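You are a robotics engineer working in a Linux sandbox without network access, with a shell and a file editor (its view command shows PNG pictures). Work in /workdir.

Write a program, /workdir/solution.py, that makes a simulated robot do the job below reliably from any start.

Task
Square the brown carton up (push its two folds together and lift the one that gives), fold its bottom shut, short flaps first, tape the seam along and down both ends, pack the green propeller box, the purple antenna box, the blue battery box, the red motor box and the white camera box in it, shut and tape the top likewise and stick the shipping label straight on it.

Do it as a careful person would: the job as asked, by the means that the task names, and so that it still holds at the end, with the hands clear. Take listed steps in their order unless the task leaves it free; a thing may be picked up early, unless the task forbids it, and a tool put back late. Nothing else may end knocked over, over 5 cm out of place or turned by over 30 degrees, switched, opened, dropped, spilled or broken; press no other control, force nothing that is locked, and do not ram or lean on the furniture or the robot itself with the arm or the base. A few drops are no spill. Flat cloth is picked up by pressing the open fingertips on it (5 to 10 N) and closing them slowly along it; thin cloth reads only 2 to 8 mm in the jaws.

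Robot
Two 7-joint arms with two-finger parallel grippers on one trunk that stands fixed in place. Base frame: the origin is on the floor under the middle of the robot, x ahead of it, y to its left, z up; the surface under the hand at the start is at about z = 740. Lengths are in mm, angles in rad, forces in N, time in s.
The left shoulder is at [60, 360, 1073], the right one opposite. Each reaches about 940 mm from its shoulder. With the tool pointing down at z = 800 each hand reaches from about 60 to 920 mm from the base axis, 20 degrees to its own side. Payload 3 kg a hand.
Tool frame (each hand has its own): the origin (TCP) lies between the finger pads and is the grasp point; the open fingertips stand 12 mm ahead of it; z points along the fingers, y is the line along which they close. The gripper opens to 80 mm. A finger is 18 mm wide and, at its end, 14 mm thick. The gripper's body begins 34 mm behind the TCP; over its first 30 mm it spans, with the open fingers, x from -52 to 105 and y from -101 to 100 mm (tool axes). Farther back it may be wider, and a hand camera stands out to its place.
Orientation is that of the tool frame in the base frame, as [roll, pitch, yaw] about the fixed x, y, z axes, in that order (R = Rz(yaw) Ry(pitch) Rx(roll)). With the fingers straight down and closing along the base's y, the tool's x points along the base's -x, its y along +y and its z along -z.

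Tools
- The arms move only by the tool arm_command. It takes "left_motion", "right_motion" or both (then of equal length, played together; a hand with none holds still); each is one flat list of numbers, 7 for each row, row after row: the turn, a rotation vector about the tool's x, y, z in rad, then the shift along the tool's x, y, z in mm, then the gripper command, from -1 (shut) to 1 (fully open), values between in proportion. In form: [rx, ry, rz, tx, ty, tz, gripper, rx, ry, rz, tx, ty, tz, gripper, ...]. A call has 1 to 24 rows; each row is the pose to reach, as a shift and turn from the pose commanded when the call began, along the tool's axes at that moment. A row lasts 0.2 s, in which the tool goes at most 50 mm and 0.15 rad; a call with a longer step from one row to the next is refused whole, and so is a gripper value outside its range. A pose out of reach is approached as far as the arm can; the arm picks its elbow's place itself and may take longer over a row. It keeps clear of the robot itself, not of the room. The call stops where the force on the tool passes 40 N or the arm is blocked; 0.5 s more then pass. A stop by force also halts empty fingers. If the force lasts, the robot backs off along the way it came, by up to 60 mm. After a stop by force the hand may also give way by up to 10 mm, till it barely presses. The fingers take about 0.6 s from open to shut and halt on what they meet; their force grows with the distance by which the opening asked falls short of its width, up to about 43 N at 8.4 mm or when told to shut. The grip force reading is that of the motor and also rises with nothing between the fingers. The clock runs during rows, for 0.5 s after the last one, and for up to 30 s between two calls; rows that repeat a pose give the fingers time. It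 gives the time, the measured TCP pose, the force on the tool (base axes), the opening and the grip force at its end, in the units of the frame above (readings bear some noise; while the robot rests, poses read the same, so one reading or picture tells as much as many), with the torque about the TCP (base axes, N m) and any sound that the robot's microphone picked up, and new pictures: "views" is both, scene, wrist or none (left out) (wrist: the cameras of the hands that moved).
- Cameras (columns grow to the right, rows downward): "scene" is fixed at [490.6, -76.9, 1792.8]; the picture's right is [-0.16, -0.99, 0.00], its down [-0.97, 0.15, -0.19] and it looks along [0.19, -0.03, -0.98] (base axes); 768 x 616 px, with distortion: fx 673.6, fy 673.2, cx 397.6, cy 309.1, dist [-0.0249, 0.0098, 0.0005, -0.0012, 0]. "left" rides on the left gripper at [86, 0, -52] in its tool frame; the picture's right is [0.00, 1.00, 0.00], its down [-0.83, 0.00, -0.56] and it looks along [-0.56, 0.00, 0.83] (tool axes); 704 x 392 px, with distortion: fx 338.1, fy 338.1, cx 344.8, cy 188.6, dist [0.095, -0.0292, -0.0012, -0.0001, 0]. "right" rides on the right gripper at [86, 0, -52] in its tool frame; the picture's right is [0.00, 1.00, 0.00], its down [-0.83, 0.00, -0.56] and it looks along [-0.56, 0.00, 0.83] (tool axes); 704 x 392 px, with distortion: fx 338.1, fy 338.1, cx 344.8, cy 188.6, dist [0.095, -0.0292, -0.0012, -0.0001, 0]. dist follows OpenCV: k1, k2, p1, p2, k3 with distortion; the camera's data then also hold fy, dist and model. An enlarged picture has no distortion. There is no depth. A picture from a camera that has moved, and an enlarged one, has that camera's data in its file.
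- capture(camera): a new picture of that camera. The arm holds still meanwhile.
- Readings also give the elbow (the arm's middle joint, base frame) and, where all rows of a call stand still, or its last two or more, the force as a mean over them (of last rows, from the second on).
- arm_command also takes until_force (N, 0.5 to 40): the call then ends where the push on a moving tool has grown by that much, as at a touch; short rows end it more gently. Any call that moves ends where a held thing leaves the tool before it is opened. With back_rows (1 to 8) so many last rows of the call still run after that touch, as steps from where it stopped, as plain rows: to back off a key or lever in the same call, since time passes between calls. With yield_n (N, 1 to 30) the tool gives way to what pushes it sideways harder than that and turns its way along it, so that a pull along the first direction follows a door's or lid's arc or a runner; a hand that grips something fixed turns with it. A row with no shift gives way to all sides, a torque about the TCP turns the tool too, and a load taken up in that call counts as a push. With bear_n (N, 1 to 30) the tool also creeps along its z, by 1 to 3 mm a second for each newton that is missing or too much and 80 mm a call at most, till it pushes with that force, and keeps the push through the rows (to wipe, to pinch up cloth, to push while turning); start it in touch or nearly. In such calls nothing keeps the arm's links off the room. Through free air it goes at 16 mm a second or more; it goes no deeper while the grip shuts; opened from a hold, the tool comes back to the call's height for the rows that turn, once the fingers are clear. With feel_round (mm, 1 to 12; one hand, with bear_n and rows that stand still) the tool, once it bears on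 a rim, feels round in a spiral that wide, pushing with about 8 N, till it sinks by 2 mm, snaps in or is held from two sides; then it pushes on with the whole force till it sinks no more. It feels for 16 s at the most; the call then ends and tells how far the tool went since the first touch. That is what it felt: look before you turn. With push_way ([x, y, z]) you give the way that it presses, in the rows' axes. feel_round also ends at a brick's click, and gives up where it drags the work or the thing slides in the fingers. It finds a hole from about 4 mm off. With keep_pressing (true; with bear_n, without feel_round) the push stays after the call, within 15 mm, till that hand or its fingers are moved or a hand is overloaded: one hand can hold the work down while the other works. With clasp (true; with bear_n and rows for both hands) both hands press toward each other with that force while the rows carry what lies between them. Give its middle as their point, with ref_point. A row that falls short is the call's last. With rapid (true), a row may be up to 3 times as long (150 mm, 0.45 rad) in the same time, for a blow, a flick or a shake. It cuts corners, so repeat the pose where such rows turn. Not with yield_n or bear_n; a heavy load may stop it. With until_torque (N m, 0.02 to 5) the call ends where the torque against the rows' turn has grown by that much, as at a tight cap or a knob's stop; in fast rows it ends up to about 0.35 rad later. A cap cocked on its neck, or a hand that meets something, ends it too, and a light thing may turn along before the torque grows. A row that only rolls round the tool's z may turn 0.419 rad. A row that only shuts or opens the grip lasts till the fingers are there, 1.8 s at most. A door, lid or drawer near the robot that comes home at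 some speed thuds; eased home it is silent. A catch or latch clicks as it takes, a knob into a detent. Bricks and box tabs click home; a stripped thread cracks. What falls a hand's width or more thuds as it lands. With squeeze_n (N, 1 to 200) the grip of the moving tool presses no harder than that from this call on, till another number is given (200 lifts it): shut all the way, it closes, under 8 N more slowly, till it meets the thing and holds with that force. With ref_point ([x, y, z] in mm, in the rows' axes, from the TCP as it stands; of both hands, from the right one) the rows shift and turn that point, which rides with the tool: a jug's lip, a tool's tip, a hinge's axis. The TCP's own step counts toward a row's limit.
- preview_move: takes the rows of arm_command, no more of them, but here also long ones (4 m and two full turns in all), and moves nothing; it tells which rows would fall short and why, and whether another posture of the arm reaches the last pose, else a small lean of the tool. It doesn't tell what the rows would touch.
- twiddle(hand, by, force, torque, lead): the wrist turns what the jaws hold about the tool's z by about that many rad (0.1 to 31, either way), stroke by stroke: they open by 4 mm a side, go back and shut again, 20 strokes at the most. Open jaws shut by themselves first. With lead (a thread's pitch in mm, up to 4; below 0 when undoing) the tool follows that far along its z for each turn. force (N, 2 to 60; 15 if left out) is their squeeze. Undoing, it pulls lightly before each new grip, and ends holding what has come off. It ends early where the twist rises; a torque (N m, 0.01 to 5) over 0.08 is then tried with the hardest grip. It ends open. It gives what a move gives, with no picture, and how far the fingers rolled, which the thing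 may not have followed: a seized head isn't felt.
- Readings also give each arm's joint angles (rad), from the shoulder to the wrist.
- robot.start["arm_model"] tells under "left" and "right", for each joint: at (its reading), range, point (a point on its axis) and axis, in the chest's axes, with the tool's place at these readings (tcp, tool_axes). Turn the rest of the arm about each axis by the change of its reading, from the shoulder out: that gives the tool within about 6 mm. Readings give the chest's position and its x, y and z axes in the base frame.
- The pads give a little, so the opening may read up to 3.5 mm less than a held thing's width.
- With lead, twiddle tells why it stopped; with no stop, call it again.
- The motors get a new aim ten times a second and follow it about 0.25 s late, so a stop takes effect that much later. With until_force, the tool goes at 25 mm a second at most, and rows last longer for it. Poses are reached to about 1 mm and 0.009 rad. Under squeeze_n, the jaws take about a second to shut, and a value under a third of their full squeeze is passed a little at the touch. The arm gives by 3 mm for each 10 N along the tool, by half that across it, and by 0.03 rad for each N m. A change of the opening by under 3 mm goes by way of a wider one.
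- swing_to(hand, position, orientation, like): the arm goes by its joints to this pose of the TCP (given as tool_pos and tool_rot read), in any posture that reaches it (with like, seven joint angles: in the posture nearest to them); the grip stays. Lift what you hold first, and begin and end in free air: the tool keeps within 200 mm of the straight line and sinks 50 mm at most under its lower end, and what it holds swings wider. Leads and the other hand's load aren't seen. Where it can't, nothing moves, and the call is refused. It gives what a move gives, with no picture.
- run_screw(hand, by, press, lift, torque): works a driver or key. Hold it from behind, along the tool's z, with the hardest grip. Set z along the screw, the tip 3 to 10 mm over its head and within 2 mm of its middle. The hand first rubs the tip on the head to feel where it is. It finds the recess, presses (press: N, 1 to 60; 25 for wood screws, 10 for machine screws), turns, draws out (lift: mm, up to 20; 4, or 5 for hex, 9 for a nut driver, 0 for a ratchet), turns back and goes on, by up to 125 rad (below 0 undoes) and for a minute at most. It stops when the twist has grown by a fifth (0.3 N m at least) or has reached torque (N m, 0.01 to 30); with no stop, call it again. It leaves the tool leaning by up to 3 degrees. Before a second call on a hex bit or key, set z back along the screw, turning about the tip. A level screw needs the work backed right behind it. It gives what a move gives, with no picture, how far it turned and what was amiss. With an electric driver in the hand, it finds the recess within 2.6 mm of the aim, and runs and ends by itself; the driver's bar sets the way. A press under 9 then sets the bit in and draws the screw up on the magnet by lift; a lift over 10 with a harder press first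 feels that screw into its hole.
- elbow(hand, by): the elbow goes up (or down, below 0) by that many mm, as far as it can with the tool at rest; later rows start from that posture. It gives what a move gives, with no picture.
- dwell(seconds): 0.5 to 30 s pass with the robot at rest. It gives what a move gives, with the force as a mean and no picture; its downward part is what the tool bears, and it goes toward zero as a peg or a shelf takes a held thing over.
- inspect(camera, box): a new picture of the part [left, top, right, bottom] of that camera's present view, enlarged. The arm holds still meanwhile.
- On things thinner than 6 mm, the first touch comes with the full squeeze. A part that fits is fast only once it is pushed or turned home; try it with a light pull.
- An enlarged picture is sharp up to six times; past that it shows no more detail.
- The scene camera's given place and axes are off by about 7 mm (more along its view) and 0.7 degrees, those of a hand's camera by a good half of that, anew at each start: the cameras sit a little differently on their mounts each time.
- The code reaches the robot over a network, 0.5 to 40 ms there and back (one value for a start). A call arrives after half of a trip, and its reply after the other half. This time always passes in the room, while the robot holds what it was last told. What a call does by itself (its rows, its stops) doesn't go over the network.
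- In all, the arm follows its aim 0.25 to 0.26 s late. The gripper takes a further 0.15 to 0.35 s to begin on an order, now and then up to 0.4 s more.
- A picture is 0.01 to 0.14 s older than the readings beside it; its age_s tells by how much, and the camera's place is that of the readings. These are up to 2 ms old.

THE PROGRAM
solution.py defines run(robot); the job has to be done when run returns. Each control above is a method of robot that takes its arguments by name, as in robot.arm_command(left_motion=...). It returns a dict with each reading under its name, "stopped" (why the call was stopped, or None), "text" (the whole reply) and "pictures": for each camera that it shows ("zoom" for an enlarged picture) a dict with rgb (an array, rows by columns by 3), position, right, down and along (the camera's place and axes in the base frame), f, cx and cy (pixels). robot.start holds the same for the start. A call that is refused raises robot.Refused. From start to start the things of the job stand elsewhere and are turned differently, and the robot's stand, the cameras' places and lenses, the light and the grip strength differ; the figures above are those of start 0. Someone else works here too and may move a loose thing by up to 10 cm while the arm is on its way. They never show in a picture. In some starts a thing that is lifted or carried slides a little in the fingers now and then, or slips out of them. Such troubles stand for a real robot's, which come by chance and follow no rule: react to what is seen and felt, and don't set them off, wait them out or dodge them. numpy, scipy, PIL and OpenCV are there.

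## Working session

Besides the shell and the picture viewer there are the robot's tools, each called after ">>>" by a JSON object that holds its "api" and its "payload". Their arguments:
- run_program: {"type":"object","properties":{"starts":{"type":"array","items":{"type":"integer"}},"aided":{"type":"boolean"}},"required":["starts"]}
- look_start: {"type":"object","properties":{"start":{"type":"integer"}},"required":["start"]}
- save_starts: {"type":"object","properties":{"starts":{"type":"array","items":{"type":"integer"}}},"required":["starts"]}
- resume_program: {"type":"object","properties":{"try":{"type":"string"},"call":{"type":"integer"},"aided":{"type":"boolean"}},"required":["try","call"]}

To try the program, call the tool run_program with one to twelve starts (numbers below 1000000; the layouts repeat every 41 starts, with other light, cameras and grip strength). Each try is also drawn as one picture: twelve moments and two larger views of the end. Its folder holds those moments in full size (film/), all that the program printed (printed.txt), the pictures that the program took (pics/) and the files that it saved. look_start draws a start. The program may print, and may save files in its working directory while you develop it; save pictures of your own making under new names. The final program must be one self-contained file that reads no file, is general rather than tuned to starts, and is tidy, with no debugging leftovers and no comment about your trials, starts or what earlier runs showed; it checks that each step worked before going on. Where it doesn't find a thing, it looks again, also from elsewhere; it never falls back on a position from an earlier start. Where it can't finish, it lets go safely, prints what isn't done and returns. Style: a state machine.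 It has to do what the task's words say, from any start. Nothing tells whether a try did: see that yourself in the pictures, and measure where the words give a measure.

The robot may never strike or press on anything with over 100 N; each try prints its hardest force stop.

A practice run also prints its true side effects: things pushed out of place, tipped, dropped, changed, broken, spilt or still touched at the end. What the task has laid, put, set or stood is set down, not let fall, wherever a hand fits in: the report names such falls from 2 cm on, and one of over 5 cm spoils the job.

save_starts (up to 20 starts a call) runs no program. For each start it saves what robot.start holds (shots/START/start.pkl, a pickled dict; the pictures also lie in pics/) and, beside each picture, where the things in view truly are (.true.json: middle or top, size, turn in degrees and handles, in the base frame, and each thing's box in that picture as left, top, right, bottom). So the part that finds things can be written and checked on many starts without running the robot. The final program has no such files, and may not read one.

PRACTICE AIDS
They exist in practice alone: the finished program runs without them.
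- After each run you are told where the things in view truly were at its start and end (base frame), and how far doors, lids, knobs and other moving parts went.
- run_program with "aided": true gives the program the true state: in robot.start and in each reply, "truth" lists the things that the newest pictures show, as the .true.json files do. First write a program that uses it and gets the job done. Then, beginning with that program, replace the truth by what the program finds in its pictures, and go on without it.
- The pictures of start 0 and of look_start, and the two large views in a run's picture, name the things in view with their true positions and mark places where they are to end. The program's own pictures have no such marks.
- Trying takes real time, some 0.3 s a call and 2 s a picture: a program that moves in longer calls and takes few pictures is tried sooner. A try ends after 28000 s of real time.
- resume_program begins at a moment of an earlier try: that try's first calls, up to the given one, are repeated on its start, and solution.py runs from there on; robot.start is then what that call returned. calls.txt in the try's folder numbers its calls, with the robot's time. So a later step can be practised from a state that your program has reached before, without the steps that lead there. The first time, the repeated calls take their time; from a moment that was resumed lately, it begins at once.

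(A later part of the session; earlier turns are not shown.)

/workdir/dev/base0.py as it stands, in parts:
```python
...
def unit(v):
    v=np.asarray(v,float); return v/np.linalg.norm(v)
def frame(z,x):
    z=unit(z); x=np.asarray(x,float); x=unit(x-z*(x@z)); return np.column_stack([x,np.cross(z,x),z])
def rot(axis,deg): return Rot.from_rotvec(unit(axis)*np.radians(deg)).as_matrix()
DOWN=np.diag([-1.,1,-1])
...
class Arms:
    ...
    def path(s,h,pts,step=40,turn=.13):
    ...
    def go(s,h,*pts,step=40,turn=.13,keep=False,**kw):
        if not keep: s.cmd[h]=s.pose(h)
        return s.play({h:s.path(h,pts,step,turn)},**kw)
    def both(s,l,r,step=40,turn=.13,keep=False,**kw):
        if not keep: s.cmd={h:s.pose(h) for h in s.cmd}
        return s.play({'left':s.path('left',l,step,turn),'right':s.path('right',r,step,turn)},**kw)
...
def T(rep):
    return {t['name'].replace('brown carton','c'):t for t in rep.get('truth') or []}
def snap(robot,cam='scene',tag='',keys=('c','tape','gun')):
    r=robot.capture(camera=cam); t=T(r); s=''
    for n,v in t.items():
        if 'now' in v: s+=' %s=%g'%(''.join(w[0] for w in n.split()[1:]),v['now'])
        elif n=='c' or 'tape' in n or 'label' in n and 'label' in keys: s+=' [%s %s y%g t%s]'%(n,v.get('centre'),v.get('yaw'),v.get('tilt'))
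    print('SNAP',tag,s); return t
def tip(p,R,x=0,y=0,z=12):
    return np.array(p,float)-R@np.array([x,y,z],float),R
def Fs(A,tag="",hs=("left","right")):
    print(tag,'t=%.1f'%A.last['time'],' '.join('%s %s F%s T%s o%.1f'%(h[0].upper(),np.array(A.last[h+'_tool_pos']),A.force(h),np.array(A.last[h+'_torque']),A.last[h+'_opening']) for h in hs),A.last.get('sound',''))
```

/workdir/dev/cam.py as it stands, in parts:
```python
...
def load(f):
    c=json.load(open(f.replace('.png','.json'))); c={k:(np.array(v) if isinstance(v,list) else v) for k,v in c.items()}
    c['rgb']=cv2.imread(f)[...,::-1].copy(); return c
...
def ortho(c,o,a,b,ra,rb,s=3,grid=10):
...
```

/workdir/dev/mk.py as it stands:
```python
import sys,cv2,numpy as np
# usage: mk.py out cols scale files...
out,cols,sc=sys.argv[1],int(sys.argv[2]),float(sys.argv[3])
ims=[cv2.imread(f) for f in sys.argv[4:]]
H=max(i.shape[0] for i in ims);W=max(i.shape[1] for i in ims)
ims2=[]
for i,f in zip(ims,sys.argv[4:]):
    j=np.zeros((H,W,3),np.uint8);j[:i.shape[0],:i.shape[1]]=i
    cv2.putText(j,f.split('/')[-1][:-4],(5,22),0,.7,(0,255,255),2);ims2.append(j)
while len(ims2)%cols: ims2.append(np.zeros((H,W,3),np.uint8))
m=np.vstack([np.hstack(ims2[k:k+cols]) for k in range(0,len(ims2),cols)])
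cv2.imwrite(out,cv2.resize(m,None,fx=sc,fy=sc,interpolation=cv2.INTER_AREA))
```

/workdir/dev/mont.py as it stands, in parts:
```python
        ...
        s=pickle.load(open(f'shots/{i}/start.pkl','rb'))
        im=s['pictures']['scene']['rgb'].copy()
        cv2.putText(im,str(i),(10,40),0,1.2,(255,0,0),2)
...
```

```bash
cd /workdir; sed -i "s/elif n=='c' or 'tape' in n or/elif n=='c' or 'tape' in n and 'gun' not in n or 'gun' in n and 'gun' in keys or/; s/keys=('c','tape','gun')/keys=()/" dev/base0.py; cat > dev/e1.py <<'E'
def run(robot):
    A=Arms(robot); RR=rot(Z,90)@DOWN
    c=np.array([461,-183,740.]); hl,hr,D=4,8.5,11
    lf=c+[0,105,0]; rf=c+[0,-255,0]
    RL=rot(X,-8)@RR; RQ=rot(X,8)@RR
    A.both([tip(lf+[0,6,hl+5],RL,9)],[tip(rf+[0,-6,hr+5],RQ,-9)])
    A.both([tip(lf+[0,3,hl],RL,9)],[tip(rf+[0,-3,hr],RQ,-9)])
    A.both([tip(lf+[0,2,hl],RL,9)],[tip(rf+[0,-2,hr],RQ,-9)])
    p=A.cmd['right'][0]; q=A.cmd['left'][0]
    A.both([(q+[0,-D,0],None)],[(p+[0,D,0],None)],keep=True,step=3); Fs(A,'push')
    for a in (5,10,15,20,30,45,60,70,80):
        r=150; dd=2+(D-2)*np.interp(a,[10,30],[1,.1]); t=np.clip(a-10,8,48); RL=rot(X,-t)@RR
        e=lf+[0,2-dd,1+18*np.sin(np.radians(t))]
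        hr_=np.interp(a,[10,45],[0,-12])
        A.both([tip(e,RL,9)],[tip(c+[0,-105-2+dd-r*np.cos(np.radians(a))-3.6*np.sin(np.radians(a)),3.6+r*np.sin(np.radians(a))+hr_],rot(X,np.interp(a,[10,30],[8,0]))@RR,-9)],step=8,turn=.06,keep=True); Fs(A,'arc %d'%a)
        if a in(10,30,60,80): snap(robot)
    A.go('right',(A.cmd['right'][0]+[0,-60,0],None),step=10); snap(robot)
    robot.dwell(seconds=5); snap(robot)
E
cat dev/base0.py dev/e1.py > solution.py
```

```text
(no output)
```

>>> {"api": "resume_program", "payload": {"try": "runs/008_start21", "call": 6, "aided": true}}

```text
start 21: the program ran to its end; ended at 33 s after 21 calls; force stops 0; side effects: order is still touched; order right is still touched; order back is still touched; order left is still touched; picture: runs/014_start21/film.png
truly, at the start (base frame, mm): brown carton middle [638.0, -160.0, 742.0], turned -90.0 degrees; green propeller box middle [617.0, 77.0, 752.0], turned 122.0 degrees; brown carton inside top [593.0, -160.0, 818.0], turned -90.0 degrees; purple antenna box middle [625.0, 169.0, 753.0], turned 80.0 degrees; blue battery box middle [382.0, 27.0, 756.0], turned -137.0 degrees; red motor box middle [518.0, 18.0, 757.0], turned -85.0 degrees; white camera box middle [620.0, -10.0, 756.0], turned -17.0 degrees; shipping label middle [775.0, 52.0, 815.0], turned -67.0 degrees; brown carton back wall middle [639.0, -310.0, 751.0], turned to 178.0 degrees (shut 90.0, open 0.0); brown carton back bottom flap middle [550.0, -310.0, 751.0], turned to 0.0 degrees (shut 90.0, open 0.0); brown carton back top flap middle [728.0, -309.0, 751.0], turned to 0.0 degrees (shut 90.0, open 0.0); folded orange t-shirt middle [635.0, 353.0, 792.0], turned -90.0 degrees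; brown carton front bottom flap middle [549.0, -160.0, 742.0], turned to 0.0 degrees (shut 90.0, open 0.0); brown carton left wall middle [638.0, -130.0, 748.0], turned to 2.0 degrees (shut 90.0, open 0.0); red tape gun middle [625.0, -505.0, 769.0], turned 19.0 degrees; brown carton left bottom flap middle [553.0, -130.0, 748.0], turned to 0.0 degrees (shut 90.0, open 0.0)
truly, at the end (base frame, mm): brown carton middle [458.0, -183.0, 749.0], turned -90.0 degrees; green propeller box middle [617.0, 77.0, 752.0], turned 122.0 degrees; purple antenna box middle [625.0, 169.0, 753.0], turned 80.0 degrees; blue battery box middle [382.0, 27.0, 756.0], turned -137.0 degrees; red motor box middle [518.0, 18.0, 757.0], turned -85.0 degrees; white camera box middle [620.0, -10.0, 756.0], turned -17.0 degrees; shipping label middle [775.0, 52.0, 815.0], turned -67.0 degrees; brown carton left wall middle [457.0, -120.0, 816.0], turned to 55.8 degrees (shut 90.0, open 0.0); brown carton right wall middle [457.0, -333.0, 809.0], turned to 55.8 degrees (shut 90.0, open 0.0); brown carton back wall middle [456.0, -270.0, 875.0], turned to 124.2 degrees (shut 90.0, open 0.0); brown carton left top flap middle [542.0, -120.0, 817.0], turned to 0.0 degrees (shut 90.0, open 0.0); brown carton left bottom flap middle [372.0, -120.0, 815.0], turned to 0.0 degrees (shut 90.0, open 0.0); brown carton right top flap middle [542.0, -333.0, 810.0], turned to -0.0 degrees (shut 90.0, open 0.0); brown carton right bottom flap middle [372.0, -333.0, 808.0], turned to -0.0 degrees (shut 90.0, open 0.0); brown carton back top flap middle [545.0, -270.0, 876.0], turned to 0.0 degrees (shut 90.0, open 0.0); brown carton back bottom flap middle [367.0, -270.0, 874.0], turned to 0.4 degrees (shut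 90.0, open 0.0)
truly, parts that move: brown carton back wall turns from 90 (shut) to 0 (open) degrees: 178 at the start, 100.5 to 178 on the way, 124.2 at the end; brown carton back bottom flap turns from 90 (shut) to 0 (open) degrees: 0 at the start, 0 to 0.4 on the way, 0.4 at the end; brown carton back top flap turns from 90 (shut) to 0 (open) degrees: 0 at the start, 0 to 0 on the way, 0 at the end; brown carton front bottom flap turns from 90 (shut) to 0 (open) degrees: 0 at the start, 0 to 0.2 on the way, 0.2 at the end; brown carton left wall turns from 90 (shut) to 0 (open) degrees: 2 at the start, 2 to 79.5 on the way, 55.8 at the end; brown carton left bottom flap turns from 90 (shut) to 0 (open) degrees: 0 at the start, 0 to 0 on the way, 0 at the end; brown carton front top flap turns from 90 (shut) to 0 (open) degrees: 0.1 at the start, 0.1 to 0.2 on the way, 0.2 at the end; brown carton left top flap turns from 90 (shut) to 0 (open) degrees: 0 at the start, 0 to 0 on the way, 0 at the end
push t=15.0 L [461.7 -68.1 754.6] F[ 1.1 21.5  4.7] T[ 0.13  0.   -0.15] o80.0 R [ 464.3 -447.   762.4] F[ -0.3 -21.    1.1] T[-0.25  0.14  0.32] o80.1 
arc 5 t=15.9 L [461.8 -68.2 754.5] F[-0.6 21.8  8. ] T[ 0.12  0.   -0.21] o80.0 R [ 462.8 -446.6  770.8] F[  0.3 -20.5   1.5] T[-0.19  0.15  0.21] o80.1 
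arc 10 t=16.9 L [461.9 -68.4 754.5] F[ 0.8 21.1  6.7] T[ 0.08  0.05 -0.29] o80.0 R [ 463.  -444.9  783.6] F[  0.7 -18.4   1.3] T[-0.17  0.15  0.18] o80.1 
SNAP   [c [460.0, -183.0, 742.0] y-90 t0] lw=11.2 bw=168.8 ltf=0 lbf=0 btf=0 ftf=0.1 fbf=0.1 bbf=0.4
arc 15 t=17.9 L [461.7 -68.2 754.5] F[ 0.7 14.2  5. ] T[ 0.08 -0.05 -0.09] o80.0 R [ 463.5 -442.   796.2] F[  0.3 -13.6   1.1] T[-0.1   0.09  0.05] o80.1 
arc 20 t=18.8 L [461.4 -67.5 754. ] F[ 1.3 10.1  2.4] T[ 0.05  0.01 -0.1 ] o80.0 R [ 463.5 -438.2  806.2] F[-0.8 -9.7  1.8] T[-0.11  0.1   0.06] o80.1 
arc 30 t=19.9 L [461.3 -64.4 754.6] F[0.2 4.  1.1] T[ 0.06 -0.09  0.02] o80.0 R [ 462.9 -427.9  826.2] F[-0.6 -5.5  1.7] T[-0.04  0.14  0.05] o80.1 
SNAP   [c [460.0, -182.0, 743.0] y-90 t1] lw=28.8 bw=151.2 ltf=0 lbf=0 btf=0 bbf=0.4 ftf=0.1 fbf=0.2
arc 45 t=21.5 L [460.5 -60.8 755.7] F[ 1.2  8.5 -1.3] T[ 0.03 -0.07 -0.08] o80.0 R [ 464.2 -407.7  852.5] F[-0.3 -7.9  3.6] T[-0.05  0.19  0.14] o80.1 
arc 60 t=23.1 L [460.8 -58.8 755.1] F[-0.4  8.6  2.9] T[ 0.22  0.18 -0.07] o80.0 R [ 463.8 -376.7  879.2] F[-0.1 -8.1 10.3] T[ 0.02  0.2  -0.01] o80.1 
SNAP   [c [460.0, -178.0, 747.0] y-90 t3] lw=58.4 bw=121.6 ltf=0 lbf=0 rtf=-0 btf=0 bbf=0.4 ftf=0.1 fbf=0.2
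arc 70 t=24.5 L [460.7 -58.8 754.9] F[ 0.4 10.   2.4] T[ 0.19  0.25 -0.03] o80.0 R [ 464.1 -353.1  892.4] F[-3.7 -9.1 16.8] T[0.06 0.25 0.05] o80.1 
arc 80 t=25.8 L [460.6 -59.  754.8] F[0.  9.3 2.2] T[0.06 0.11 0.05] o80.0 R [ 464.7 -327.4  900.6] F[-5.4 -6.8 21.1] T[0.14 0.28 0.1 ] o80.1 
SNAP   [c [460.0, -179.0, 747.0] y-90 t3] lw=79.5 bw=100.5 ltf=0 lbf=0 rtf=-0 rbf=-0 btf=0 bbf=0.4 ftf=0.2
SNAP   [c [458.0, -183.0, 749.0] y-90 t1] lw=55.8 bw=124.2 ltf=0 lbf=0 rtf=-0 btf=0 bbf=0.4 ftf=0.2 fbf=0.2
SNAP   [c [458.0, -183.0, 749.0] y-90 t1] lw=55.8 bw=124.2 ltf=0 lbf=0 rtf=-0 btf=0 bbf=0.4 ftf=0.2 fbf=0.2
```

```bash
cd /workdir; f=$(ls runs/014_start21/pics/*scene.png); python3 dev/mk.py dev/v.png 3 0.8 $(echo $f | cut -d' ' -f3-5); echo $f
```

```text
runs/014_start21/pics/009_scene.png runs/014_start21/pics/017_scene.png runs/014_start21/pics/021_scene.png runs/014_start21/pics/024_scene.png runs/014_start21/pics/027_scene.png runs/014_start21/pics/029_scene.png runs/014_start21/pics/032_scene.png
```

View /workdir/dev/v.png

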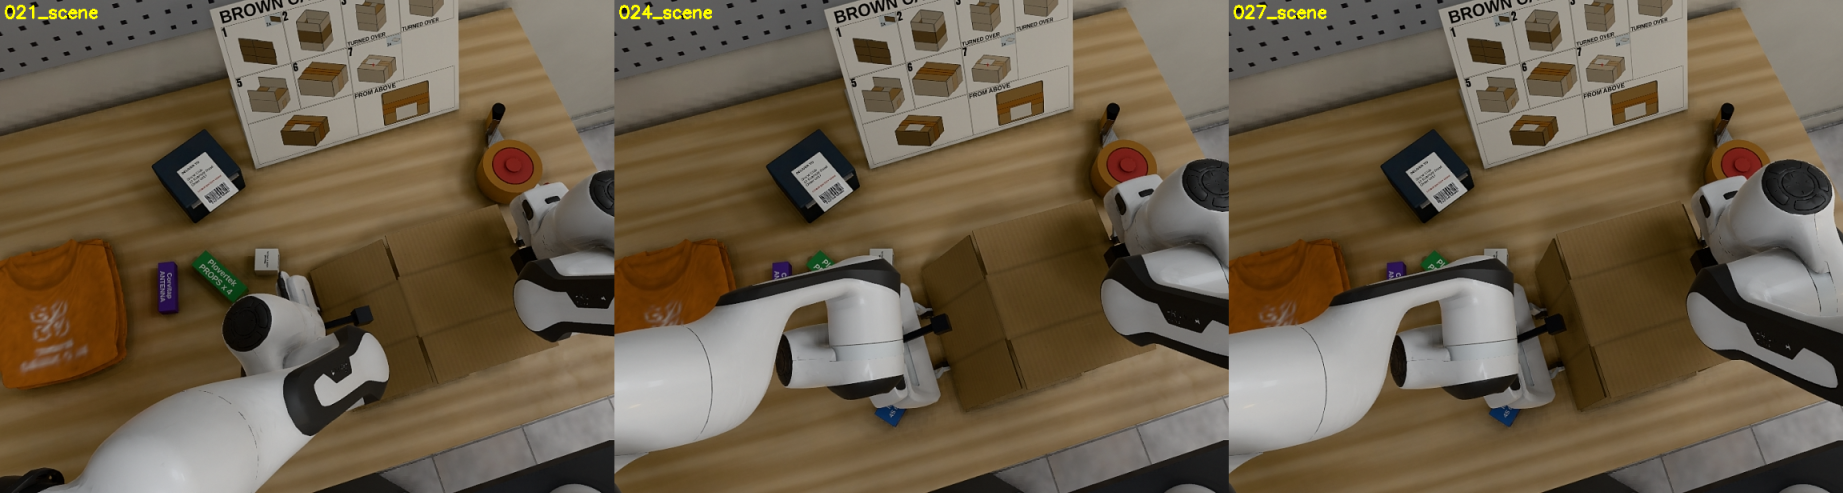

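```bash
cd /workdir; cat > dev/e1.py <<'E'
def run(robot):
    A=Arms(robot); RR=rot(Z,90)@DOWN
    p=A.cmd['right'][0]
    A.go('right',(p+[0,-30,10],None),(p+[0,-100,10],None),step=10); snap(robot)
    q=A.cmd['left'][0]
    A.go('left',(q+[0,15,5],None),(q+[0,15,60],None),step=10); snap(robot)
    robot.dwell(seconds=10); snap(robot)
E
cat dev/base0.py dev/e1.py > solution.py; tail -6 runs/014_start21/calls.txt
```

```text
22 25.8 s arm_command
23 25.9 s capture
24 27.6 s arm_command
25 27.7 s capture
26 33.2 s dwell
27 33.3 s capture
```

>>> {"api": "resume_program", "payload": {"try": "runs/014_start21", "call": 23, "aided": true}}

```text
start 21: the program ran to its end; ended at 42 s after 6 calls; force stops 0; side effects: none; picture: runs/015_start21/film.png
truly, at the start (base frame, mm): brown carton middle [638.0, -160.0, 742.0], turned -90.0 degrees; green propeller box middle [617.0, 77.0, 752.0], turned 122.0 degrees; brown carton inside top [593.0, -160.0, 818.0], turned -90.0 degrees; purple antenna box middle [625.0, 169.0, 753.0], turned 80.0 degrees; blue battery box middle [382.0, 27.0, 756.0], turned -137.0 degrees; red motor box middle [518.0, 18.0, 757.0], turned -85.0 degrees; white camera box middle [620.0, -10.0, 756.0], turned -17.0 degrees; shipping label middle [775.0, 52.0, 815.0], turned -67.0 degrees; brown carton back wall middle [639.0, -310.0, 751.0], turned to 178.0 degrees (shut 90.0, open 0.0); brown carton back bottom flap middle [550.0, -310.0, 751.0], turned to 0.0 degrees (shut 90.0, open 0.0); brown carton back top flap middle [728.0, -309.0, 751.0], turned to 0.0 degrees (shut 90.0, open 0.0); folded orange t-shirt middle [635.0, 353.0, 792.0], turned -90.0 degrees; brown carton front bottom flap middle [549.0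, -160.0, 742.0], turned to 0.0 degrees (shut 90.0, open 0.0); brown carton left wall middle [638.0, -130.0, 748.0], turned to 2.0 degrees (shut 90.0, open 0.0); red tape gun middle [625.0, -505.0, 769.0], turned 19.0 degrees; brown carton left bottom flap middle [553.0, -130.0, 748.0], turned to 0.0 degrees (shut 90.0, open 0.0)
truly, at the end (base frame, mm): brown carton middle [460.0, -190.0, 742.0], turned -89.0 degrees; green propeller box middle [617.0, 77.0, 752.0], turned 122.0 degrees; brown carton inside top [415.0, -190.0, 818.0], turned -89.0 degrees; purple antenna box middle [625.0, 169.0, 753.0], turned 80.0 degrees; blue battery box middle [382.0, 33.0, 756.0], turned -137.0 degrees; red motor box middle [518.0, 20.0, 757.0], turned -85.0 degrees; white camera box middle [620.0, -10.0, 756.0], turned -17.0 degrees; shipping label middle [775.0, 52.0, 815.0], turned -67.0 degrees; brown carton left wall middle [460.0, -152.0, 777.0], turned to 24.6 degrees (shut 90.0, open 0.0); brown carton back wall middle [461.0, -326.0, 808.0], turned to 155.4 degrees (shut 90.0, open 0.0); brown carton left top flap middle [545.0, -151.0, 777.0], turned to 0.0 degrees (shut 90.0, open 0.0); brown carton right wall middle [462.0, -364.0, 773.0], turned to 24.6 degrees (shut 90.0, open 0.0); brown carton left bottom flap middle [375.0, -153.0, 777.0], turned to 0.0 degrees (shut 90.0, open 0.0); brown carton back top flap middle [550.0, -325.0, 808.0], turned to 0.0 degrees (shut 90.0, open 0.0); brown carton back bottom flap middle [372.0, -327.0, 808.0], turned to 0.4 degrees (shut 90.0, open 0.0); brown carton right top flap middle [546.0, -363.0, 773.0], turned to -0.0 degrees (shut 90.0, open 0.0)
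truly, parts that move: brown carton back wall turns from 90 (shut) to 0 (open) degrees: 178 at the start, 100.7 to 178 on the way, 155.4 at the end; brown carton back bottom flap turns from 90 (shut) to 0 (open) degrees: 0 at the start, 0 to 0.4 on the way, 0.4 at the end; brown carton back top flap turns from 90 (shut) to 0 (open) degrees: 0 at the start, 0 to 0 on the way, 0 at the end; brown carton front bottom flap turns from 90 (shut) to 0 (open) degrees: 0 at the start, 0 to 0.1 on the way, 0.1 at the end; brown carton left wall turns from 90 (shut) to 0 (open) degrees: 2 at the start, 2 to 79.3 on the way, 24.6 at the end; brown carton left bottom flap turns from 90 (shut) to 0 (open) degrees: 0 at the start, 0 to 0 on the way, 0 at the end; brown carton front top flap turns from 90 (shut) to 0 (open) degrees: 0.1 at the start, 0.1 to 0.3 on the way, 0.3 at the end; brown carton left top flap turns from 90 (shut) to 0 (open) degrees: 0 at the start, 0 to 0 on the way, 0 at the end
SNAP   [c [460.0, -190.0, 742.0] y-89 t0] lw=24.6 ltf=0 lbf=0 bw=155.4 ftf=0.3 fbf=0.1 btf=0 bbf=0.4
SNAP   [c [460.0, -190.0, 742.0] y-89 t0] lw=24.6 bw=155.4 ltf=0 lbf=0 btf=0 bbf=0.4 ftf=0.3 fbf=0.1
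SNAP   [c [460.0, -190.0, 742.0] y-89 t0] lw=24.6 bw=155.4 ltf=0 lbf=0 btf=0 bbf=0.4 ftf=0.3 fbf=0.1
```

```bash
cd /workdir; cat > dev/e1.py <<'E'
RR=rot(Z,90)@DOWN
def folds(c,th,level,pre):
    a=np.radians(th); full=np.arctan2(150*np.sin(a),210+150*np.cos(a)); ph=full*level
    H=c+[0,-105,3.6+np.interp(th,[10,60],[0,3])]
    L=H+210*np.array([0,np.cos(ph),np.sin(ph)]); R=H+150*np.array([0,-np.cos(a-ph),np.sin(a-ph)])
    u=unit(R-L); el=th-np.degrees(ph)
    tl=np.clip(el-15,8,75); tr=np.interp(th,[10,60],[8,30])
    return tip(L+u*pre,rot(X,-tl)@RR,9),tip(R-u*pre,rot(X,tr)@RR,-9)
def run(robot):
    A=Arms(robot)
    c=np.array([461,-183,740.]); hl,hr,D=4,8.5,11
    lf=c+[0,105,0]; rf=c+[0,-255,0]
    RL=rot(X,-8)@RR; RQ=rot(X,8)@RR
    A.both([tip(lf+[0,6,hl+5],RL,9)+(50,)],[tip(rf+[0,-6,hr+5],RQ,-9)+(50,)])
    A.both([tip(lf+[0,3,hl],RL,9)],[tip(rf+[0,-3,hr],RQ,-9)])
    A.both([tip(lf+[0,2,hl],RL,9)],[tip(rf+[0,-2,hr],RQ,-9)])
    def to(seq):
        P=[folds(c,th,lv,np.interp(th,[8,25,40],[9,2,0])) for th,lv in seq]
        A.both([p[0] for p in P],[p[1] for p in P],keep=True,step=12,turn=.08); Fs(A,str(seq[-1])); snap(robot)
    to([(2,0),(2,0),(5,0),(8,0),(11,0),(15,0)])
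    to([(t,min(1,(t-15)/30)) for t in range(20,61,5)])
    to([(t,1) for t in range(65,91,5)])
    to([(t,1) for t in range(95,121,5)])
    to([(t,1) for t in range(125,136,5)])
    to([(t,1) for t in range(130,109,-5)])
    to([(105,.8),(105,.6),(100,.4),(100,.3)])
    to([(95,.2),(90,.2),(85,.1)])
    p=A.cmd['right'][0];q=A.cmd['left'][0]
    A.both([(q+[0,25,10],None),(q+[0,45,100],None)],[(p+[0,-50,20],None),(p+[0,-100,50],None)],step=10); snap(robot)
E
cat dev/base0.py dev/e1.py > solution.py
```

```text
(no output)
```

>>> {"api": "resume_program", "payload": {"try": "runs/008_start21", "call": 6, "aided": true}}

```text
start 21: the program ran to its end; ended at 31 s after 21 calls; force stops 1, the hardest at 42 N; side effects: order back is still touched; picture: runs/016_start21/film.png
truly, at the start (base frame, mm): brown carton middle [638.0, -160.0, 742.0], turned -90.0 degrees; green propeller box middle [617.0, 77.0, 752.0], turned 122.0 degrees; brown carton inside top [593.0, -160.0, 818.0], turned -90.0 degrees; purple antenna box middle [625.0, 169.0, 753.0], turned 80.0 degrees; blue battery box middle [382.0, 27.0, 756.0], turned -137.0 degrees; red motor box middle [518.0, 18.0, 757.0], turned -85.0 degrees; white camera box middle [620.0, -10.0, 756.0], turned -17.0 degrees; shipping label middle [775.0, 52.0, 815.0], turned -67.0 degrees; brown carton back wall middle [639.0, -310.0, 751.0], turned to 178.0 degrees (shut 90.0, open 0.0); brown carton back bottom flap middle [550.0, -310.0, 751.0], turned to 0.0 degrees (shut 90.0, open 0.0); brown carton back top flap middle [728.0, -309.0, 751.0], turned to 0.0 degrees (shut 90.0, open 0.0); folded orange t-shirt middle [635.0, 353.0, 792.0], turned -90.0 degrees; brown carton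 front bottom flap middle [549.0, -160.0, 742.0], turned to 0.0 degrees (shut 90.0, open 0.0); brown carton left wall middle [638.0, -130.0, 748.0], turned to 2.0 degrees (shut 90.0, open 0.0); red tape gun middle [625.0, -505.0, 769.0], turned 19.0 degrees; brown carton left bottom flap middle [553.0, -130.0, 748.0], turned to 0.0 degrees (shut 90.0, open 0.0)
truly, at the end (base frame, mm): brown carton middle [458.0, -190.0, 742.0], turned -87.0 degrees; green propeller box middle [617.0, 77.0, 752.0], turned 122.0 degrees; purple antenna box middle [625.0, 169.0, 753.0], turned 80.0 degrees; blue battery box middle [382.0, 28.0, 756.0], turned -137.0 degrees; red motor box middle [518.0, 18.0, 757.0], turned -85.0 degrees; white camera box middle [620.0, -10.0, 756.0], turned -17.0 degrees; shipping label middle [775.0, 52.0, 815.0], turned -67.0 degrees; brown carton left wall middle [454.0, -102.0, 817.0], turned to 75.3 degrees (shut 90.0, open 0.0); brown carton right wall middle [464.0, -315.0, 816.0], turned to 75.3 degrees (shut 90.0, open 0.0); brown carton left top flap middle [539.0, -98.0, 817.0], turned to 0.0 degrees (shut 90.0, open 0.0); brown carton back wall middle [460.0, -227.0, 891.0], turned to 104.7 degrees (shut 90.0, open 0.0); brown carton left bottom flap middle [369.0, -106.0, 817.0], turned to 0.0 degrees (shut 90.0, open 0.0); brown carton right bottom flap middle [380.0, -319.0, 816.0], turned to -0.0 degrees (shut 90.0, open 0.0); brown carton right top flap middle [549.0, -311.0, 816.0], turned to -0.0 degrees (shut 90.0, open 0.0); brown carton back bottom flap middle [372.0, -232.0, 890.0], turned to 0.4 degrees (shut 90.0, open 0.0); brown carton back top flap middle [549.0, -223.0, 891.0], turned to 0.0 degrees (shut 90.0, open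 0.0)
truly, parts that move: brown carton back wall turns from 90 (shut) to 0 (open) degrees: 178 at the start, 45 to 178 on the way, 104.7 at the end; brown carton back bottom flap turns from 90 (shut) to 0 (open) degrees: 0 at the start, 0 to 0.4 on the way, 0.4 at the end; brown carton back top flap turns from 90 (shut) to 0 (open) degrees: 0 at the start, 0 to 0 on the way, 0 at the end; brown carton front bottom flap turns from 90 (shut) to 0 (open) degrees: 0 at the start, 0 to 0.1 on the way, 0.1 at the end; brown carton left wall turns from 90 (shut) to 0 (open) degrees: 2 at the start, 2 to 135 on the way, 75.3 at the end; brown carton left bottom flap turns from 90 (shut) to 0 (open) degrees: 0 at the start, 0 to 0 on the way, 0 at the end; brown carton front top flap turns from 90 (shut) to 0 (open) degrees: 0.1 at the start, 0.1 to 0.1 on the way, 0.1 at the end; brown carton left top flap turns from 90 (shut) to 0 (open) degrees: 0 at the start, 0 to 0 on the way, 0 at the end
(15, 0) t=15.4 L [461.8 -67.1 753.8] F[ 1.2 13.9  0.3] T[ 0.14 -0.02  0.42] o50.6 R [ 462.5 -441.5  797.5] F[ -1.4 -12.5   2.8] T[-0.12  0.03  0.39] o50.2 
SNAP   [c [459.0, -183.0, 742.0] y-88 t0] lw=16.8 ltf=0 bw=163.2 lbf=0 ftf=0.1 bbf=0.4 btf=0 fbf=0.1
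(60, 1) t=18.5 L [461.1 -83.2 842. ] F[ 0.6  2.4 -0.2] T[0.   0.05 0.1 ] o50.2 R [ 463.7 -423.8  841.9] F[-0.5 -2.9 -0.6] T[-0.01  0.    0.09] o49.9 
SNAP   [c [459.0, -192.0, 789.0] y-87 t24] lw=60.8 ltf=0 bw=119.2 lbf=0 bbf=0.4 ftf=0.1 btf=0 fbf=0.1
(90, 1) t=20.3 L [ 460.8 -102.6  872.5] F[ 0.8  1.7 -0.2] T[0.01 0.01 0.08] o50.2 R [ 463.2 -390.5  877.1] F[-0.2 -0.8 -0.4] T[0.02 0.   0.07] o49.9 
SNAP   [c [459.0, -204.0, 807.0] y-87 t35] lw=90.6 ltf=0 bw=89.4 lbf=0 bbf=0.4 ftf=0.1 btf=0 fbf=0.1
(120, 1) t=22.1 L [ 460.8 -122.   889.4] F[ 0.   1.  -0.7] T[-0.01  0.04  0.07] o50.2 R [ 462.6 -338.3  900.1] F[-0.8 -0.6 -0.7] T[-0.01 -0.03  0.  ] o49.9 
SNAP   [c [459.0, -214.0, 818.0] y-87 t44] lw=122 ltf=0 bw=58 rbf=-0 lbf=0 bbf=0.4 ftf=0.1 btf=0 fbf=0.1
(135, 1) t=23.5 L [ 462.2 -123.3  890.3] F[ 2.5  6.7 -0.4] T[0.01 0.01 0.26] o50.4 R [ 462.8 -305.6  904.6] F[-3.7 -7.8  0.4] T[-0.05  0.    0.28] o50.4 
SNAP   [c [459.0, -213.0, 820.0] y-87 t45] lw=135 bw=45 ltf=0 rbf=-0 lbf=0 ftf=0.1 bbf=0.4 btf=0 fbf=0.1
(110, 1) t=25.3 L [ 460.1 -116.4  885.2] F[ 0.4  1.5 -0.6] T[0.   0.01 0.05] o50.1 R [ 463.4 -356.7  894.2] F[-0.2 -1.3 -0.8] T[-0.05 -0.03  0.06] o50.1 
SNAP   [c [459.0, -213.0, 813.0] y-86 t42] lw=113.1 ltf=0 bw=66.9 rbf=-0 lbf=0 bbf=0.4 ftf=0.1 btf=0 fbf=0.1
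(100, 0.3) t=28.1 L [457.6 -68.1 783.3] F[-0.3  0.9 -1.1] T[0.02 0.01 0.03] o50.1 R [ 462.7 -307.4  904.4] F[-0.2 -1.8 -0.3] T[-0.03 -0.01  0.03] o50.1 
SNAP   [c [459.0, -189.0, 765.0] y-86 t12] lw=101.8 rw=101.8 ltf=0 rbf=-0 bw=78.2 rtf=-0 lbf=0 ftf=0.1 bbf=0.4
(85, 0.1) t=30.0 L [460.2 -70.  767.5] F[-3.7 -7.2 33.8] T[1.89 0.16 0.12] o50.1 R [ 461.9 -322.3  902.1] F[-0.2  0.3  0.5] T[-0.01  0.03 -0.01] o50.1 
SNAP   [c [458.0, -192.0, 755.0] y-87 t7] lw=93 rw=93 ltf=0 rbf=-0 bw=87 rtf=-0 lbf=0 ftf=0.1 bbf=0.4
STOP stopped in row 3 (left hand): the force on the tool passed its limit at 42 
SNAP   [c [458.0, -190.0, 742.0] y-87 t0] lw=75.3 rw=75.3 ltf=0 bw=104.7 lbf=0 rbf=-0 rtf=-0 bbf=0.4 btf=0
```

```bash
cd /workdir; cat runs/016_start21/calls.txt | sed -n '16,22p'; python3 - <<'E'
s=open('dev/e1.py').read()
i=s.index('def run')
s=s[:i].replace("tl=np.clip(el-15,8,75)","tl=np.clip(el-15,8,np.interp(L[2]-740,[15,70],[45,75]))")+'''def run(robot):
    A=Arms(robot)
    c=np.array([461,-183,740.])
    def to(seq,**kw):
        P=[folds(c,th,lv,np.interp(th,[8,25,40],[9,2,0])) for th,lv in seq]
        A.both([p[0] for p in P],[p[1] for p in P],step=12,turn=.08,**kw)
    def F(tag):
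        r=robot.dwell(seconds=3); print(tag,np.array(r['left_contact_force']),np.array(r['right_contact_force'])); snap(robot)
    to([(t,1) for t in range(125,131,5)]); F('130')
    robot.dwell(seconds=25); F('130 later')
    to([(t,1) for t in range(125,109,-5)],keep=True); F('110')
    for k in range(3):
        to([(t,1) for t in list(range(115,135,5))+[133]+list(range(130,109,-5))],keep=True)
    F('110')
    to([(105,.8),(105,.6),(105,.4),(105,.3)],keep=True); F('105')
    p=A.cmd['right'][0];q=A.cmd['left'][0]
    A.go('right',(p+[0,-30,0],None),(p+[0,-50,20],None),(p+[0,-100,50],None),step=5); snap(robot)
    A.go('left',(q+[0,25,10],None),(q+[0,45,100],None),step=5); snap(robot)
    robot.dwell(seconds=25);snap(robot)
'''
open('dev/e1.py','w').write(s)
E
cat dev/base0.py dev/e1.py > solution.py
```

```text
16 22.1 s arm_command
17 22.2 s capture
18 23.5 s arm_command
19 23.6 s capture
20 25.3 s arm_command
21 25.4 s capture
22 28.1 s arm_command
```

>>> {"api": "resume_program", "payload": {"try": "runs/016_start21", "call": 17, "aided": true}}

```text
start 21: the program ran to its end; ended at 116 s after 25 calls; force stops 0; side effects: none; picture: runs/017_start21/film.png
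truly, at the start (base frame, mm): brown carton middle [638.0, -160.0, 742.0], turned -90.0 degrees; green propeller box middle [617.0, 77.0, 752.0], turned 122.0 degrees; brown carton inside top [593.0, -160.0, 818.0], turned -90.0 degrees; purple antenna box middle [625.0, 169.0, 753.0], turned 80.0 degrees; blue battery box middle [382.0, 27.0, 756.0], turned -137.0 degrees; red motor box middle [518.0, 18.0, 757.0], turned -85.0 degrees; white camera box middle [620.0, -10.0, 756.0], turned -17.0 degrees; shipping label middle [775.0, 52.0, 815.0], turned -67.0 degrees; brown carton back wall middle [639.0, -310.0, 751.0], turned to 178.0 degrees (shut 90.0, open 0.0); brown carton back bottom flap middle [550.0, -310.0, 751.0], turned to 0.0 degrees (shut 90.0, open 0.0); brown carton back top flap middle [728.0, -309.0, 751.0], turned to 0.0 degrees (shut 90.0, open 0.0); folded orange t-shirt middle [635.0, 353.0, 792.0], turned -90.0 degrees; brown carton front bottom flap middle [549.0, -160.0, 742.0], turned to 0.0 degrees (shut 90.0, open 0.0); brown carton left wall middle [638.0, -130.0, 748.0], turned to 2.0 degrees (shut 90.0, open 0.0); red tape gun middle [625.0, -505.0, 769.0], turned 19.0 degrees; brown carton left bottom flap middle [553.0, -130.0, 748.0], turned to 0.0 degrees (shut 90.0, open 0.0)
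truly, at the end (base frame, mm): brown carton middle [459.0, -182.0, 742.0], turned -87.0 degrees; green propeller box middle [617.0, 77.0, 752.0], turned 122.0 degrees; purple antenna box middle [625.0, 169.0, 753.0], turned 80.0 degrees; blue battery box middle [382.0, 27.0, 756.0], turned -137.0 degrees; red motor box middle [518.0, 18.0, 757.0], turned -85.0 degrees; white camera box middle [620.0, -10.0, 756.0], turned -17.0 degrees; shipping label middle [775.0, 52.0, 815.0], turned -67.0 degrees; brown carton left wall middle [455.0, -90.0, 818.0], turned to 78.9 degrees (shut 90.0, open 0.0); brown carton left top flap middle [539.0, -85.0, 818.0], turned to 0.0 degrees (shut 90.0, open 0.0); brown carton left bottom flap middle [370.0, -94.0, 818.0], turned to 0.0 degrees (shut 90.0, open 0.0); brown carton right wall middle [465.0, -303.0, 817.0], turned to 78.9 degrees (shut 90.0, open 0.0); brown carton right bottom flap middle [380.0, -307.0, 817.0], turned to -0.0 degrees (shut 90.0, open 0.0); brown carton back wall middle [461.0, -211.0, 893.0], turned to 101.1 degrees (shut 90.0, open 0.0); brown carton right top flap middle [550.0, -299.0, 817.0], turned to -0.0 degrees (shut 90.0, open 0.0); brown carton back top flap middle [549.0, -206.0, 893.0], turned to 0.0 degrees (shut 90.0, open 0.0); brown carton back bottom flap middle [372.0, -215.0, 892.0], turned to 0.4 degrees (shut 90.0, open 0.0)
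truly, parts that move: brown carton back wall turns from 90 (shut) to 0 (open) degrees: 178 at the start, 46.7 to 178 on the way, 101.1 at the end; brown carton back bottom flap turns from 90 (shut) to 0 (open) degrees: 0 at the start, 0 to 0.4 on the way, 0.4 at the end; brown carton back top flap turns from 90 (shut) to 0 (open) degrees: 0 at the start, 0 to 0 on the way, 0 at the end; brown carton front bottom flap turns from 90 (shut) to 0 (open) degrees: 0 at the start, 0 to 0.9 on the way, 0.9 at the end; brown carton left wall turns from 90 (shut) to 0 (open) degrees: 2 at the start, 2 to 133.3 on the way, 78.9 at the end; brown carton left bottom flap turns from 90 (shut) to 0 (open) degrees: 0 at the start, 0 to 0 on the way, 0 at the end; brown carton front top flap turns from 90 (shut) to 0 (open) degrees: 0.1 at the start, 0 to 0.1 on the way, 0 at the end; brown carton left top flap turns from 90 (shut) to 0 (open) degrees: 0 at the start, 0 to 0 on the way, 0 at the end
130 [ 1.1  0.1 -0.8] [-1.  -1.4 -0.8]
SNAP   [c [458.0, -216.0, 819.0] y-87 t46] lw=133.1 ltf=0 bw=46.9 rbf=-0 lbf=0 bbf=0.4 ftf=0.1 btf=0 fbf=0.1
130 later [ 0.6  1.  -0.7] [-0.6 -0.7 -0.7]
SNAP   [c [459.0, -217.0, 819.0] y-86 t46] lw=133.3 ltf=0 bw=46.7 rbf=-0 lbf=0 bbf=0.4 ftf=0.1 btf=0 fbf=0.1
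110 [ 0.9  1.4 -1. ] [ 0.  -0.7 -0.3]
SNAP   [c [459.0, -212.0, 813.0] y-86 t42] lw=113.5 ltf=0 bw=66.5 lbf=0 bbf=0.4 ftf=0.1 btf=0 fbf=0.1
110 [ 0.7  0.7 -0.3] [-0.2 -1.5 -0.3]
SNAP   [c [460.0, -212.0, 812.0] y-87 t42] lw=113.3 ltf=0 bw=66.7 lbf=0 bbf=0.4 ftf=0.1 btf=0 fbf=0.1
105 [ 0.3  0.3 -1.5] [-0.1 -0.1  0.5]
SNAP   [c [460.0, -188.0, 766.0] y-87 t12] lw=107.1 rw=107.1 ltf=0 rbf=-0 bw=72.9 lbf=0 rtf=-0 bbf=0.4 ftf=0.1
SNAP   [c [460.0, -188.0, 764.0] y-87 t12] lw=79.9 ltf=0 lbf=0 ftf=0.1 fbf=0.9 bw=100.1 bbf=0.4 rbf=-0 btf=0
SNAP   [c [459.0, -182.0, 742.0] y-87 t0] lw=78.9 ltf=0 lbf=0 rw=78.9 rbf=-0 bw=101.1 rtf=-0 btf=0 bbf=0.4
SNAP   [c [459.0, -182.0, 742.0] y-87 t0] lw=78.9 ltf=0 lbf=0 rw=78.9 rbf=-0 bw=101.1 rtf=-0 btf=0 bbf=0.4
```

```bash
cd /workdir; cat > dev/kin.py <<'E'
import numpy as np,pickle
exec(open('/workdir/dev/base0.py').read())
M=pickle.load(open('/workdir/shots/0/start.pkl','rb'))['arm_model']
def rod(a,t):
    K=np.array([[0,-a[2],a[1]],[a[2],0,-a[0]],[-a[1],a[0],0]]); return np.eye(3)+np.sin(t)*K+(1-np.cos(t))*K@K
class K:
    def __init__(s,h):
        m=M[h]; s.at=np.array(m['at']); s.rng=np.array(m['range']); s.pt=np.array(m['point'])+[0,0,1073]; s.ax=np.array([unit(a) for a in m['axis']]); s.tcp=np.array(m['tcp'])+[0,0,1073]; s.R=np.array(m['tool_axes']).T
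        s.mid=s.rng.mean(1); s.half=np.diff(s.rng)[:,0]/2
    def fk(s,q):
        R=np.eye(3);t=np.zeros(3);P=[];A=[]
        for i in range(7):
            P.append(R@s.pt[i]+t);A.append(R@s.ax[i]); r=rod(s.ax[i],q[i]-s.at[i]); t=t+R@(s.pt[i]-r@s.pt[i]); R=R@r
        return R@s.tcp+t,R@s.R,np.array(P),np.array(A)
    def ik(s,p,R,q,n=40,null=.05):
        q=np.array(q,float)
        for k in range(n):
            t,Q,P,A=s.fk(q); e=np.r_[(p-t)/300,Rot.from_matrix(R@Q.T).as_rotvec()]
            J=np.vstack([np.cross(A,t-P).T/300,A.T]); Ji=J.T@np.linalg.inv(J@J.T+1e-3*np.eye(6))
            u=(q-s.mid)/s.half; g=-null*(u**7*3+u*.1)
            d=Ji@e+(np.eye(7)-Ji@J)@g*(k<n-3); d*=min(1,.3/np.abs(d).max())
            q=np.clip(q+d,s.rng[:,0],s.rng[:,1])
        t,Q,P,A=s.fk(q); return q,np.linalg.norm(p-t)+100*np.linalg.norm(Rot.from_matrix(R@Q.T).as_rotvec())
    def margin(s,q): return np.minimum(q-s.rng[:,0],s.rng[:,1]-q).min()
    def plan(s,poses,tries=25,top=3,seed=0):
        rg=np.random.default_rng(seed); res=[]
        for k in range(tries):
            q=s.at if k==0 else s.mid+s.half*rg.uniform(-.7,.7,7)
            q,e=s.ik(*poses[0][:2],q,60)
            if e>1: continue
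            Qs=[q]
            for w in poses[1:]:
                q,e=s.ik(*w[:2],q,10,.03)
                if e>3: break
                Qs.append(q)
            else:
                el=min(s.fk(q)[2][3][2] for q in Qs)
                if el>950: res.append((min(s.margin(q) for q in Qs),el,min(s.fk(q)[2][4][2] for q in Qs),Qs))
        res.sort(key=lambda r:-r[0]); out=[]
        for r in res:
            if all(np.abs(r[3][0]-o[3][0]).max()>.6 for o in out): out.append(r)
        for r in out[:top]: print('  margin %.2f elbowz %d wristz %d'%r[:3],r[3][0],'->',r[3][len(r[3])//2],'->',r[3][-1])
        if not out: print('  none')
        return out
KK={h:K(h) for h in('left','right')}
E
cat > dev/k1.py <<'E'
exec(open('/workdir/dev/kin.py').read())
for cx,cy in((460,-180),(520,-100)):
  for h,sg in(('left',1),('right',-1)):
    for name,ps in (('0..180',range(0,181,20)),('-180..0',range(-180,1,20)),('-90..90',range(-90,91,20))):
        print(cx,cy,h,name)
        KK[h].plan([(np.array([cx,cy+sg*120,880.]),rot(Y,a)@frame(-sg*Y,Z)) for a in ps],tries=14,top=2)
E
time python3 dev/k1.py
python3 - <<'E'
import pickle,sys,numpy as np,cv2,json
sys.path.insert(0,'/workdir/dev')
from cam import *
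ims=[]
for i in (0,1,13,21,25,36,12,4):
    c=pickle.load(open(f'/workdir/shots/{i}/start.pkl','rb'))['pictures']['scene']
    im=ortho(c,[0,0,740],[0,-1,0],[1,0,0],(-600,750),(150,1150),.35,grid=0)
    for x in range(200,1150,100): cv2.line(im,(0,int((1150-x)*.35)),(20,int((1150-x)*.35)),(0,255,255));cv2.putText(im,str(x),(22,int((1150-x)*.35)+4),0,.35,(0,255,255))
    for y in range(-600,750,200): cv2.putText(im,str(-y),(int((y+600)*.35)-10,340),0,.35,(0,255,255))
    cv2.putText(im,str(i),(400,30),0,1,(0,0,255),2);ims.append(im)
cv2.imwrite('/workdir/dev/v.png',np.vstack([np.hstack(ims[:4]),np.hstack(ims[4:])]))
E
```

```text
460 -180 left 0..180
  margin 0.00 elbowz 1004 wristz 792 [-0.53  1.64  0.99  1.9  -2.06 -0.53 -2.96] -> [-0.5   1.59  0.94  1.92 -1.95 -0.58 -1.3 ] -> [-0.5   1.59  0.94  1.92 -1.95 -0.58  0.1 ]
460 -180 left -180..0
  margin 0.75 elbowz 1299 wristz 964 [ 0.56  0.53 -0.04  2.29  2.08  1.43 -2.85] -> [ 0.37  0.54  0.14  2.28  2.03  1.36 -1.14] -> [0.24 0.56 0.28 2.27 1.99 1.3  0.23]
  margin 0.42 elbowz 1254 wristz 954 [-1.73 -0.8   2.28  2.34  2.44  1.83 -2.58] -> [-1.86 -0.71  2.4   2.33  2.35  1.75 -0.91] -> [-1.88 -0.7   2.41  2.33  2.34  1.74  0.48]
460 -180 left -90..90
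  margin 0.41 elbowz 1217 wristz 967 [-0.39  0.86  0.92  2.24  1.75  0.88 -1.45] -> [-0.45  0.92  0.98  2.24  1.72  0.82  0.28] -> [-0.49  0.97  1.02  2.24  1.69  0.77  1.67]
  margin 0.32 elbowz 1288 wristz 965 [ 0.29  0.55  0.22  2.28  2.01  1.32 -1.33] -> [0.13 0.58 0.38 2.27 1.96 1.25 0.39] -> [-0.01  0.62  0.53  2.26  1.92  1.17  1.76]
460 -180 right 0..180
  none
460 -180 right -180..0
  margin 0.67 elbowz 1301 wristz 966 [ 0.06  0.54 -0.43  2.36  1.32  1.85 -2.93] -> [ 0.11  0.56 -0.48  2.36  1.33  1.88 -1.19] -> [ 0.15  0.57 -0.52  2.36  1.35  1.9   0.2 ]
  margin 0.64 elbowz 1305 wristz 963 [-0.83  0.54  0.45  2.39  1.09  1.48 -2.82] -> [-0.68  0.51  0.3   2.39  1.13  1.55 -1.1 ] -> [-0.58  0.5   0.2   2.38  1.16  1.59  0.28]
460 -180 right -90..90
  margin 0.34 elbowz 1182 wristz 966 [-2.36 -1.11  2.    2.35  1.72  2.52 -1.4 ] -> [-2.38 -1.07  2.01  2.35  1.69  2.48  0.34] -> [-2.38 -1.06  2.02  2.35  1.68  2.47  1.74]
  margin 0.33 elbowz 1289 wristz 966 [ 0.26  0.6  -0.62  2.36  1.38  1.96 -1.38] -> [ 0.29  0.62 -0.65  2.36  1.39  1.98  0.36] -> [ 0.32  0.64 -0.69  2.36  1.4   2.    1.75]
520 -100 left 0..180
  none
520 -100 left -180..0
  margin 0.82 elbowz 1287 wristz 963 [ 0.04  0.59  0.27  2.21  1.77  1.35 -2.83] -> [-0.03  0.6   0.34  2.21  1.75  1.31 -1.09] -> [-0.08  0.62  0.39  2.21  1.73  1.28  0.3 ]
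  margin 0.81 elbowz 1288 wristz 961 [ 0.68  0.61 -0.39  2.23  1.98  1.65 -2.75] -> [ 0.51  0.58 -0.21  2.22  1.92  1.56 -1.03] -> [ 0.39  0.57 -0.1   2.22  1.88  1.51  0.35]
520 -100 left -90..90
  margin 0.22 elbowz 1230 wristz 964 [-0.6   0.9   0.94  2.21  1.46  0.89 -1.27] -> [-0.55  0.85  0.88  2.2   1.5   0.94  0.47] -> [-0.51  0.82  0.84  2.2   1.53  0.98  1.86]
  margin 0.20 elbowz 1285 wristz 963 [ 0.01  0.6   0.3   2.21  1.76  1.33 -1.26] -> [-0.06  0.61  0.37  2.21  1.74  1.29  0.48] -> [-0.13  0.63  0.44  2.21  1.71  1.26  1.87]
520 -100 right 0..180
  none
520 -100 right -180..0
  margin 0.77 elbowz 1296 wristz 963 [ 0.14  0.57 -0.29  2.26  1.51  1.76 -2.83] -> [ 0.13  0.57 -0.28  2.26  1.51  1.75 -1.08] -> [ 0.12  0.57 -0.28  2.26  1.51  1.75  0.31]
  margin 0.74 elbowz 1253 wristz 958 [-1.02  0.81  0.86  2.3   1.06  1.13 -2.68] -> [-0.84  0.69  0.69  2.29  1.18  1.27 -0.99] -> [-0.72  0.64  0.57  2.28  1.23  1.34  0.38]
520 -100 right -90..90
  margin 0.19 elbowz 1291 wristz 963 [ 0.29  0.6  -0.45  2.26  1.56  1.84 -1.26] -> [ 0.26  0.6  -0.42  2.26  1.55  1.82  0.49] -> [ 0.24  0.59 -0.4   2.26  1.55  1.81  1.88]
  margin 0.17 elbowz 1295 wristz 962 [-0.51  0.58  0.36  2.27  1.31  1.46 -1.22] -> [-0.43  0.57  0.28  2.27  1.34  1.49  0.52] -> [-0.36  0.56  0.2   2.27  1.36  1.53  1.91]
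real	0m22.025s
user	0m21.847s
sys	0m0.205s
```

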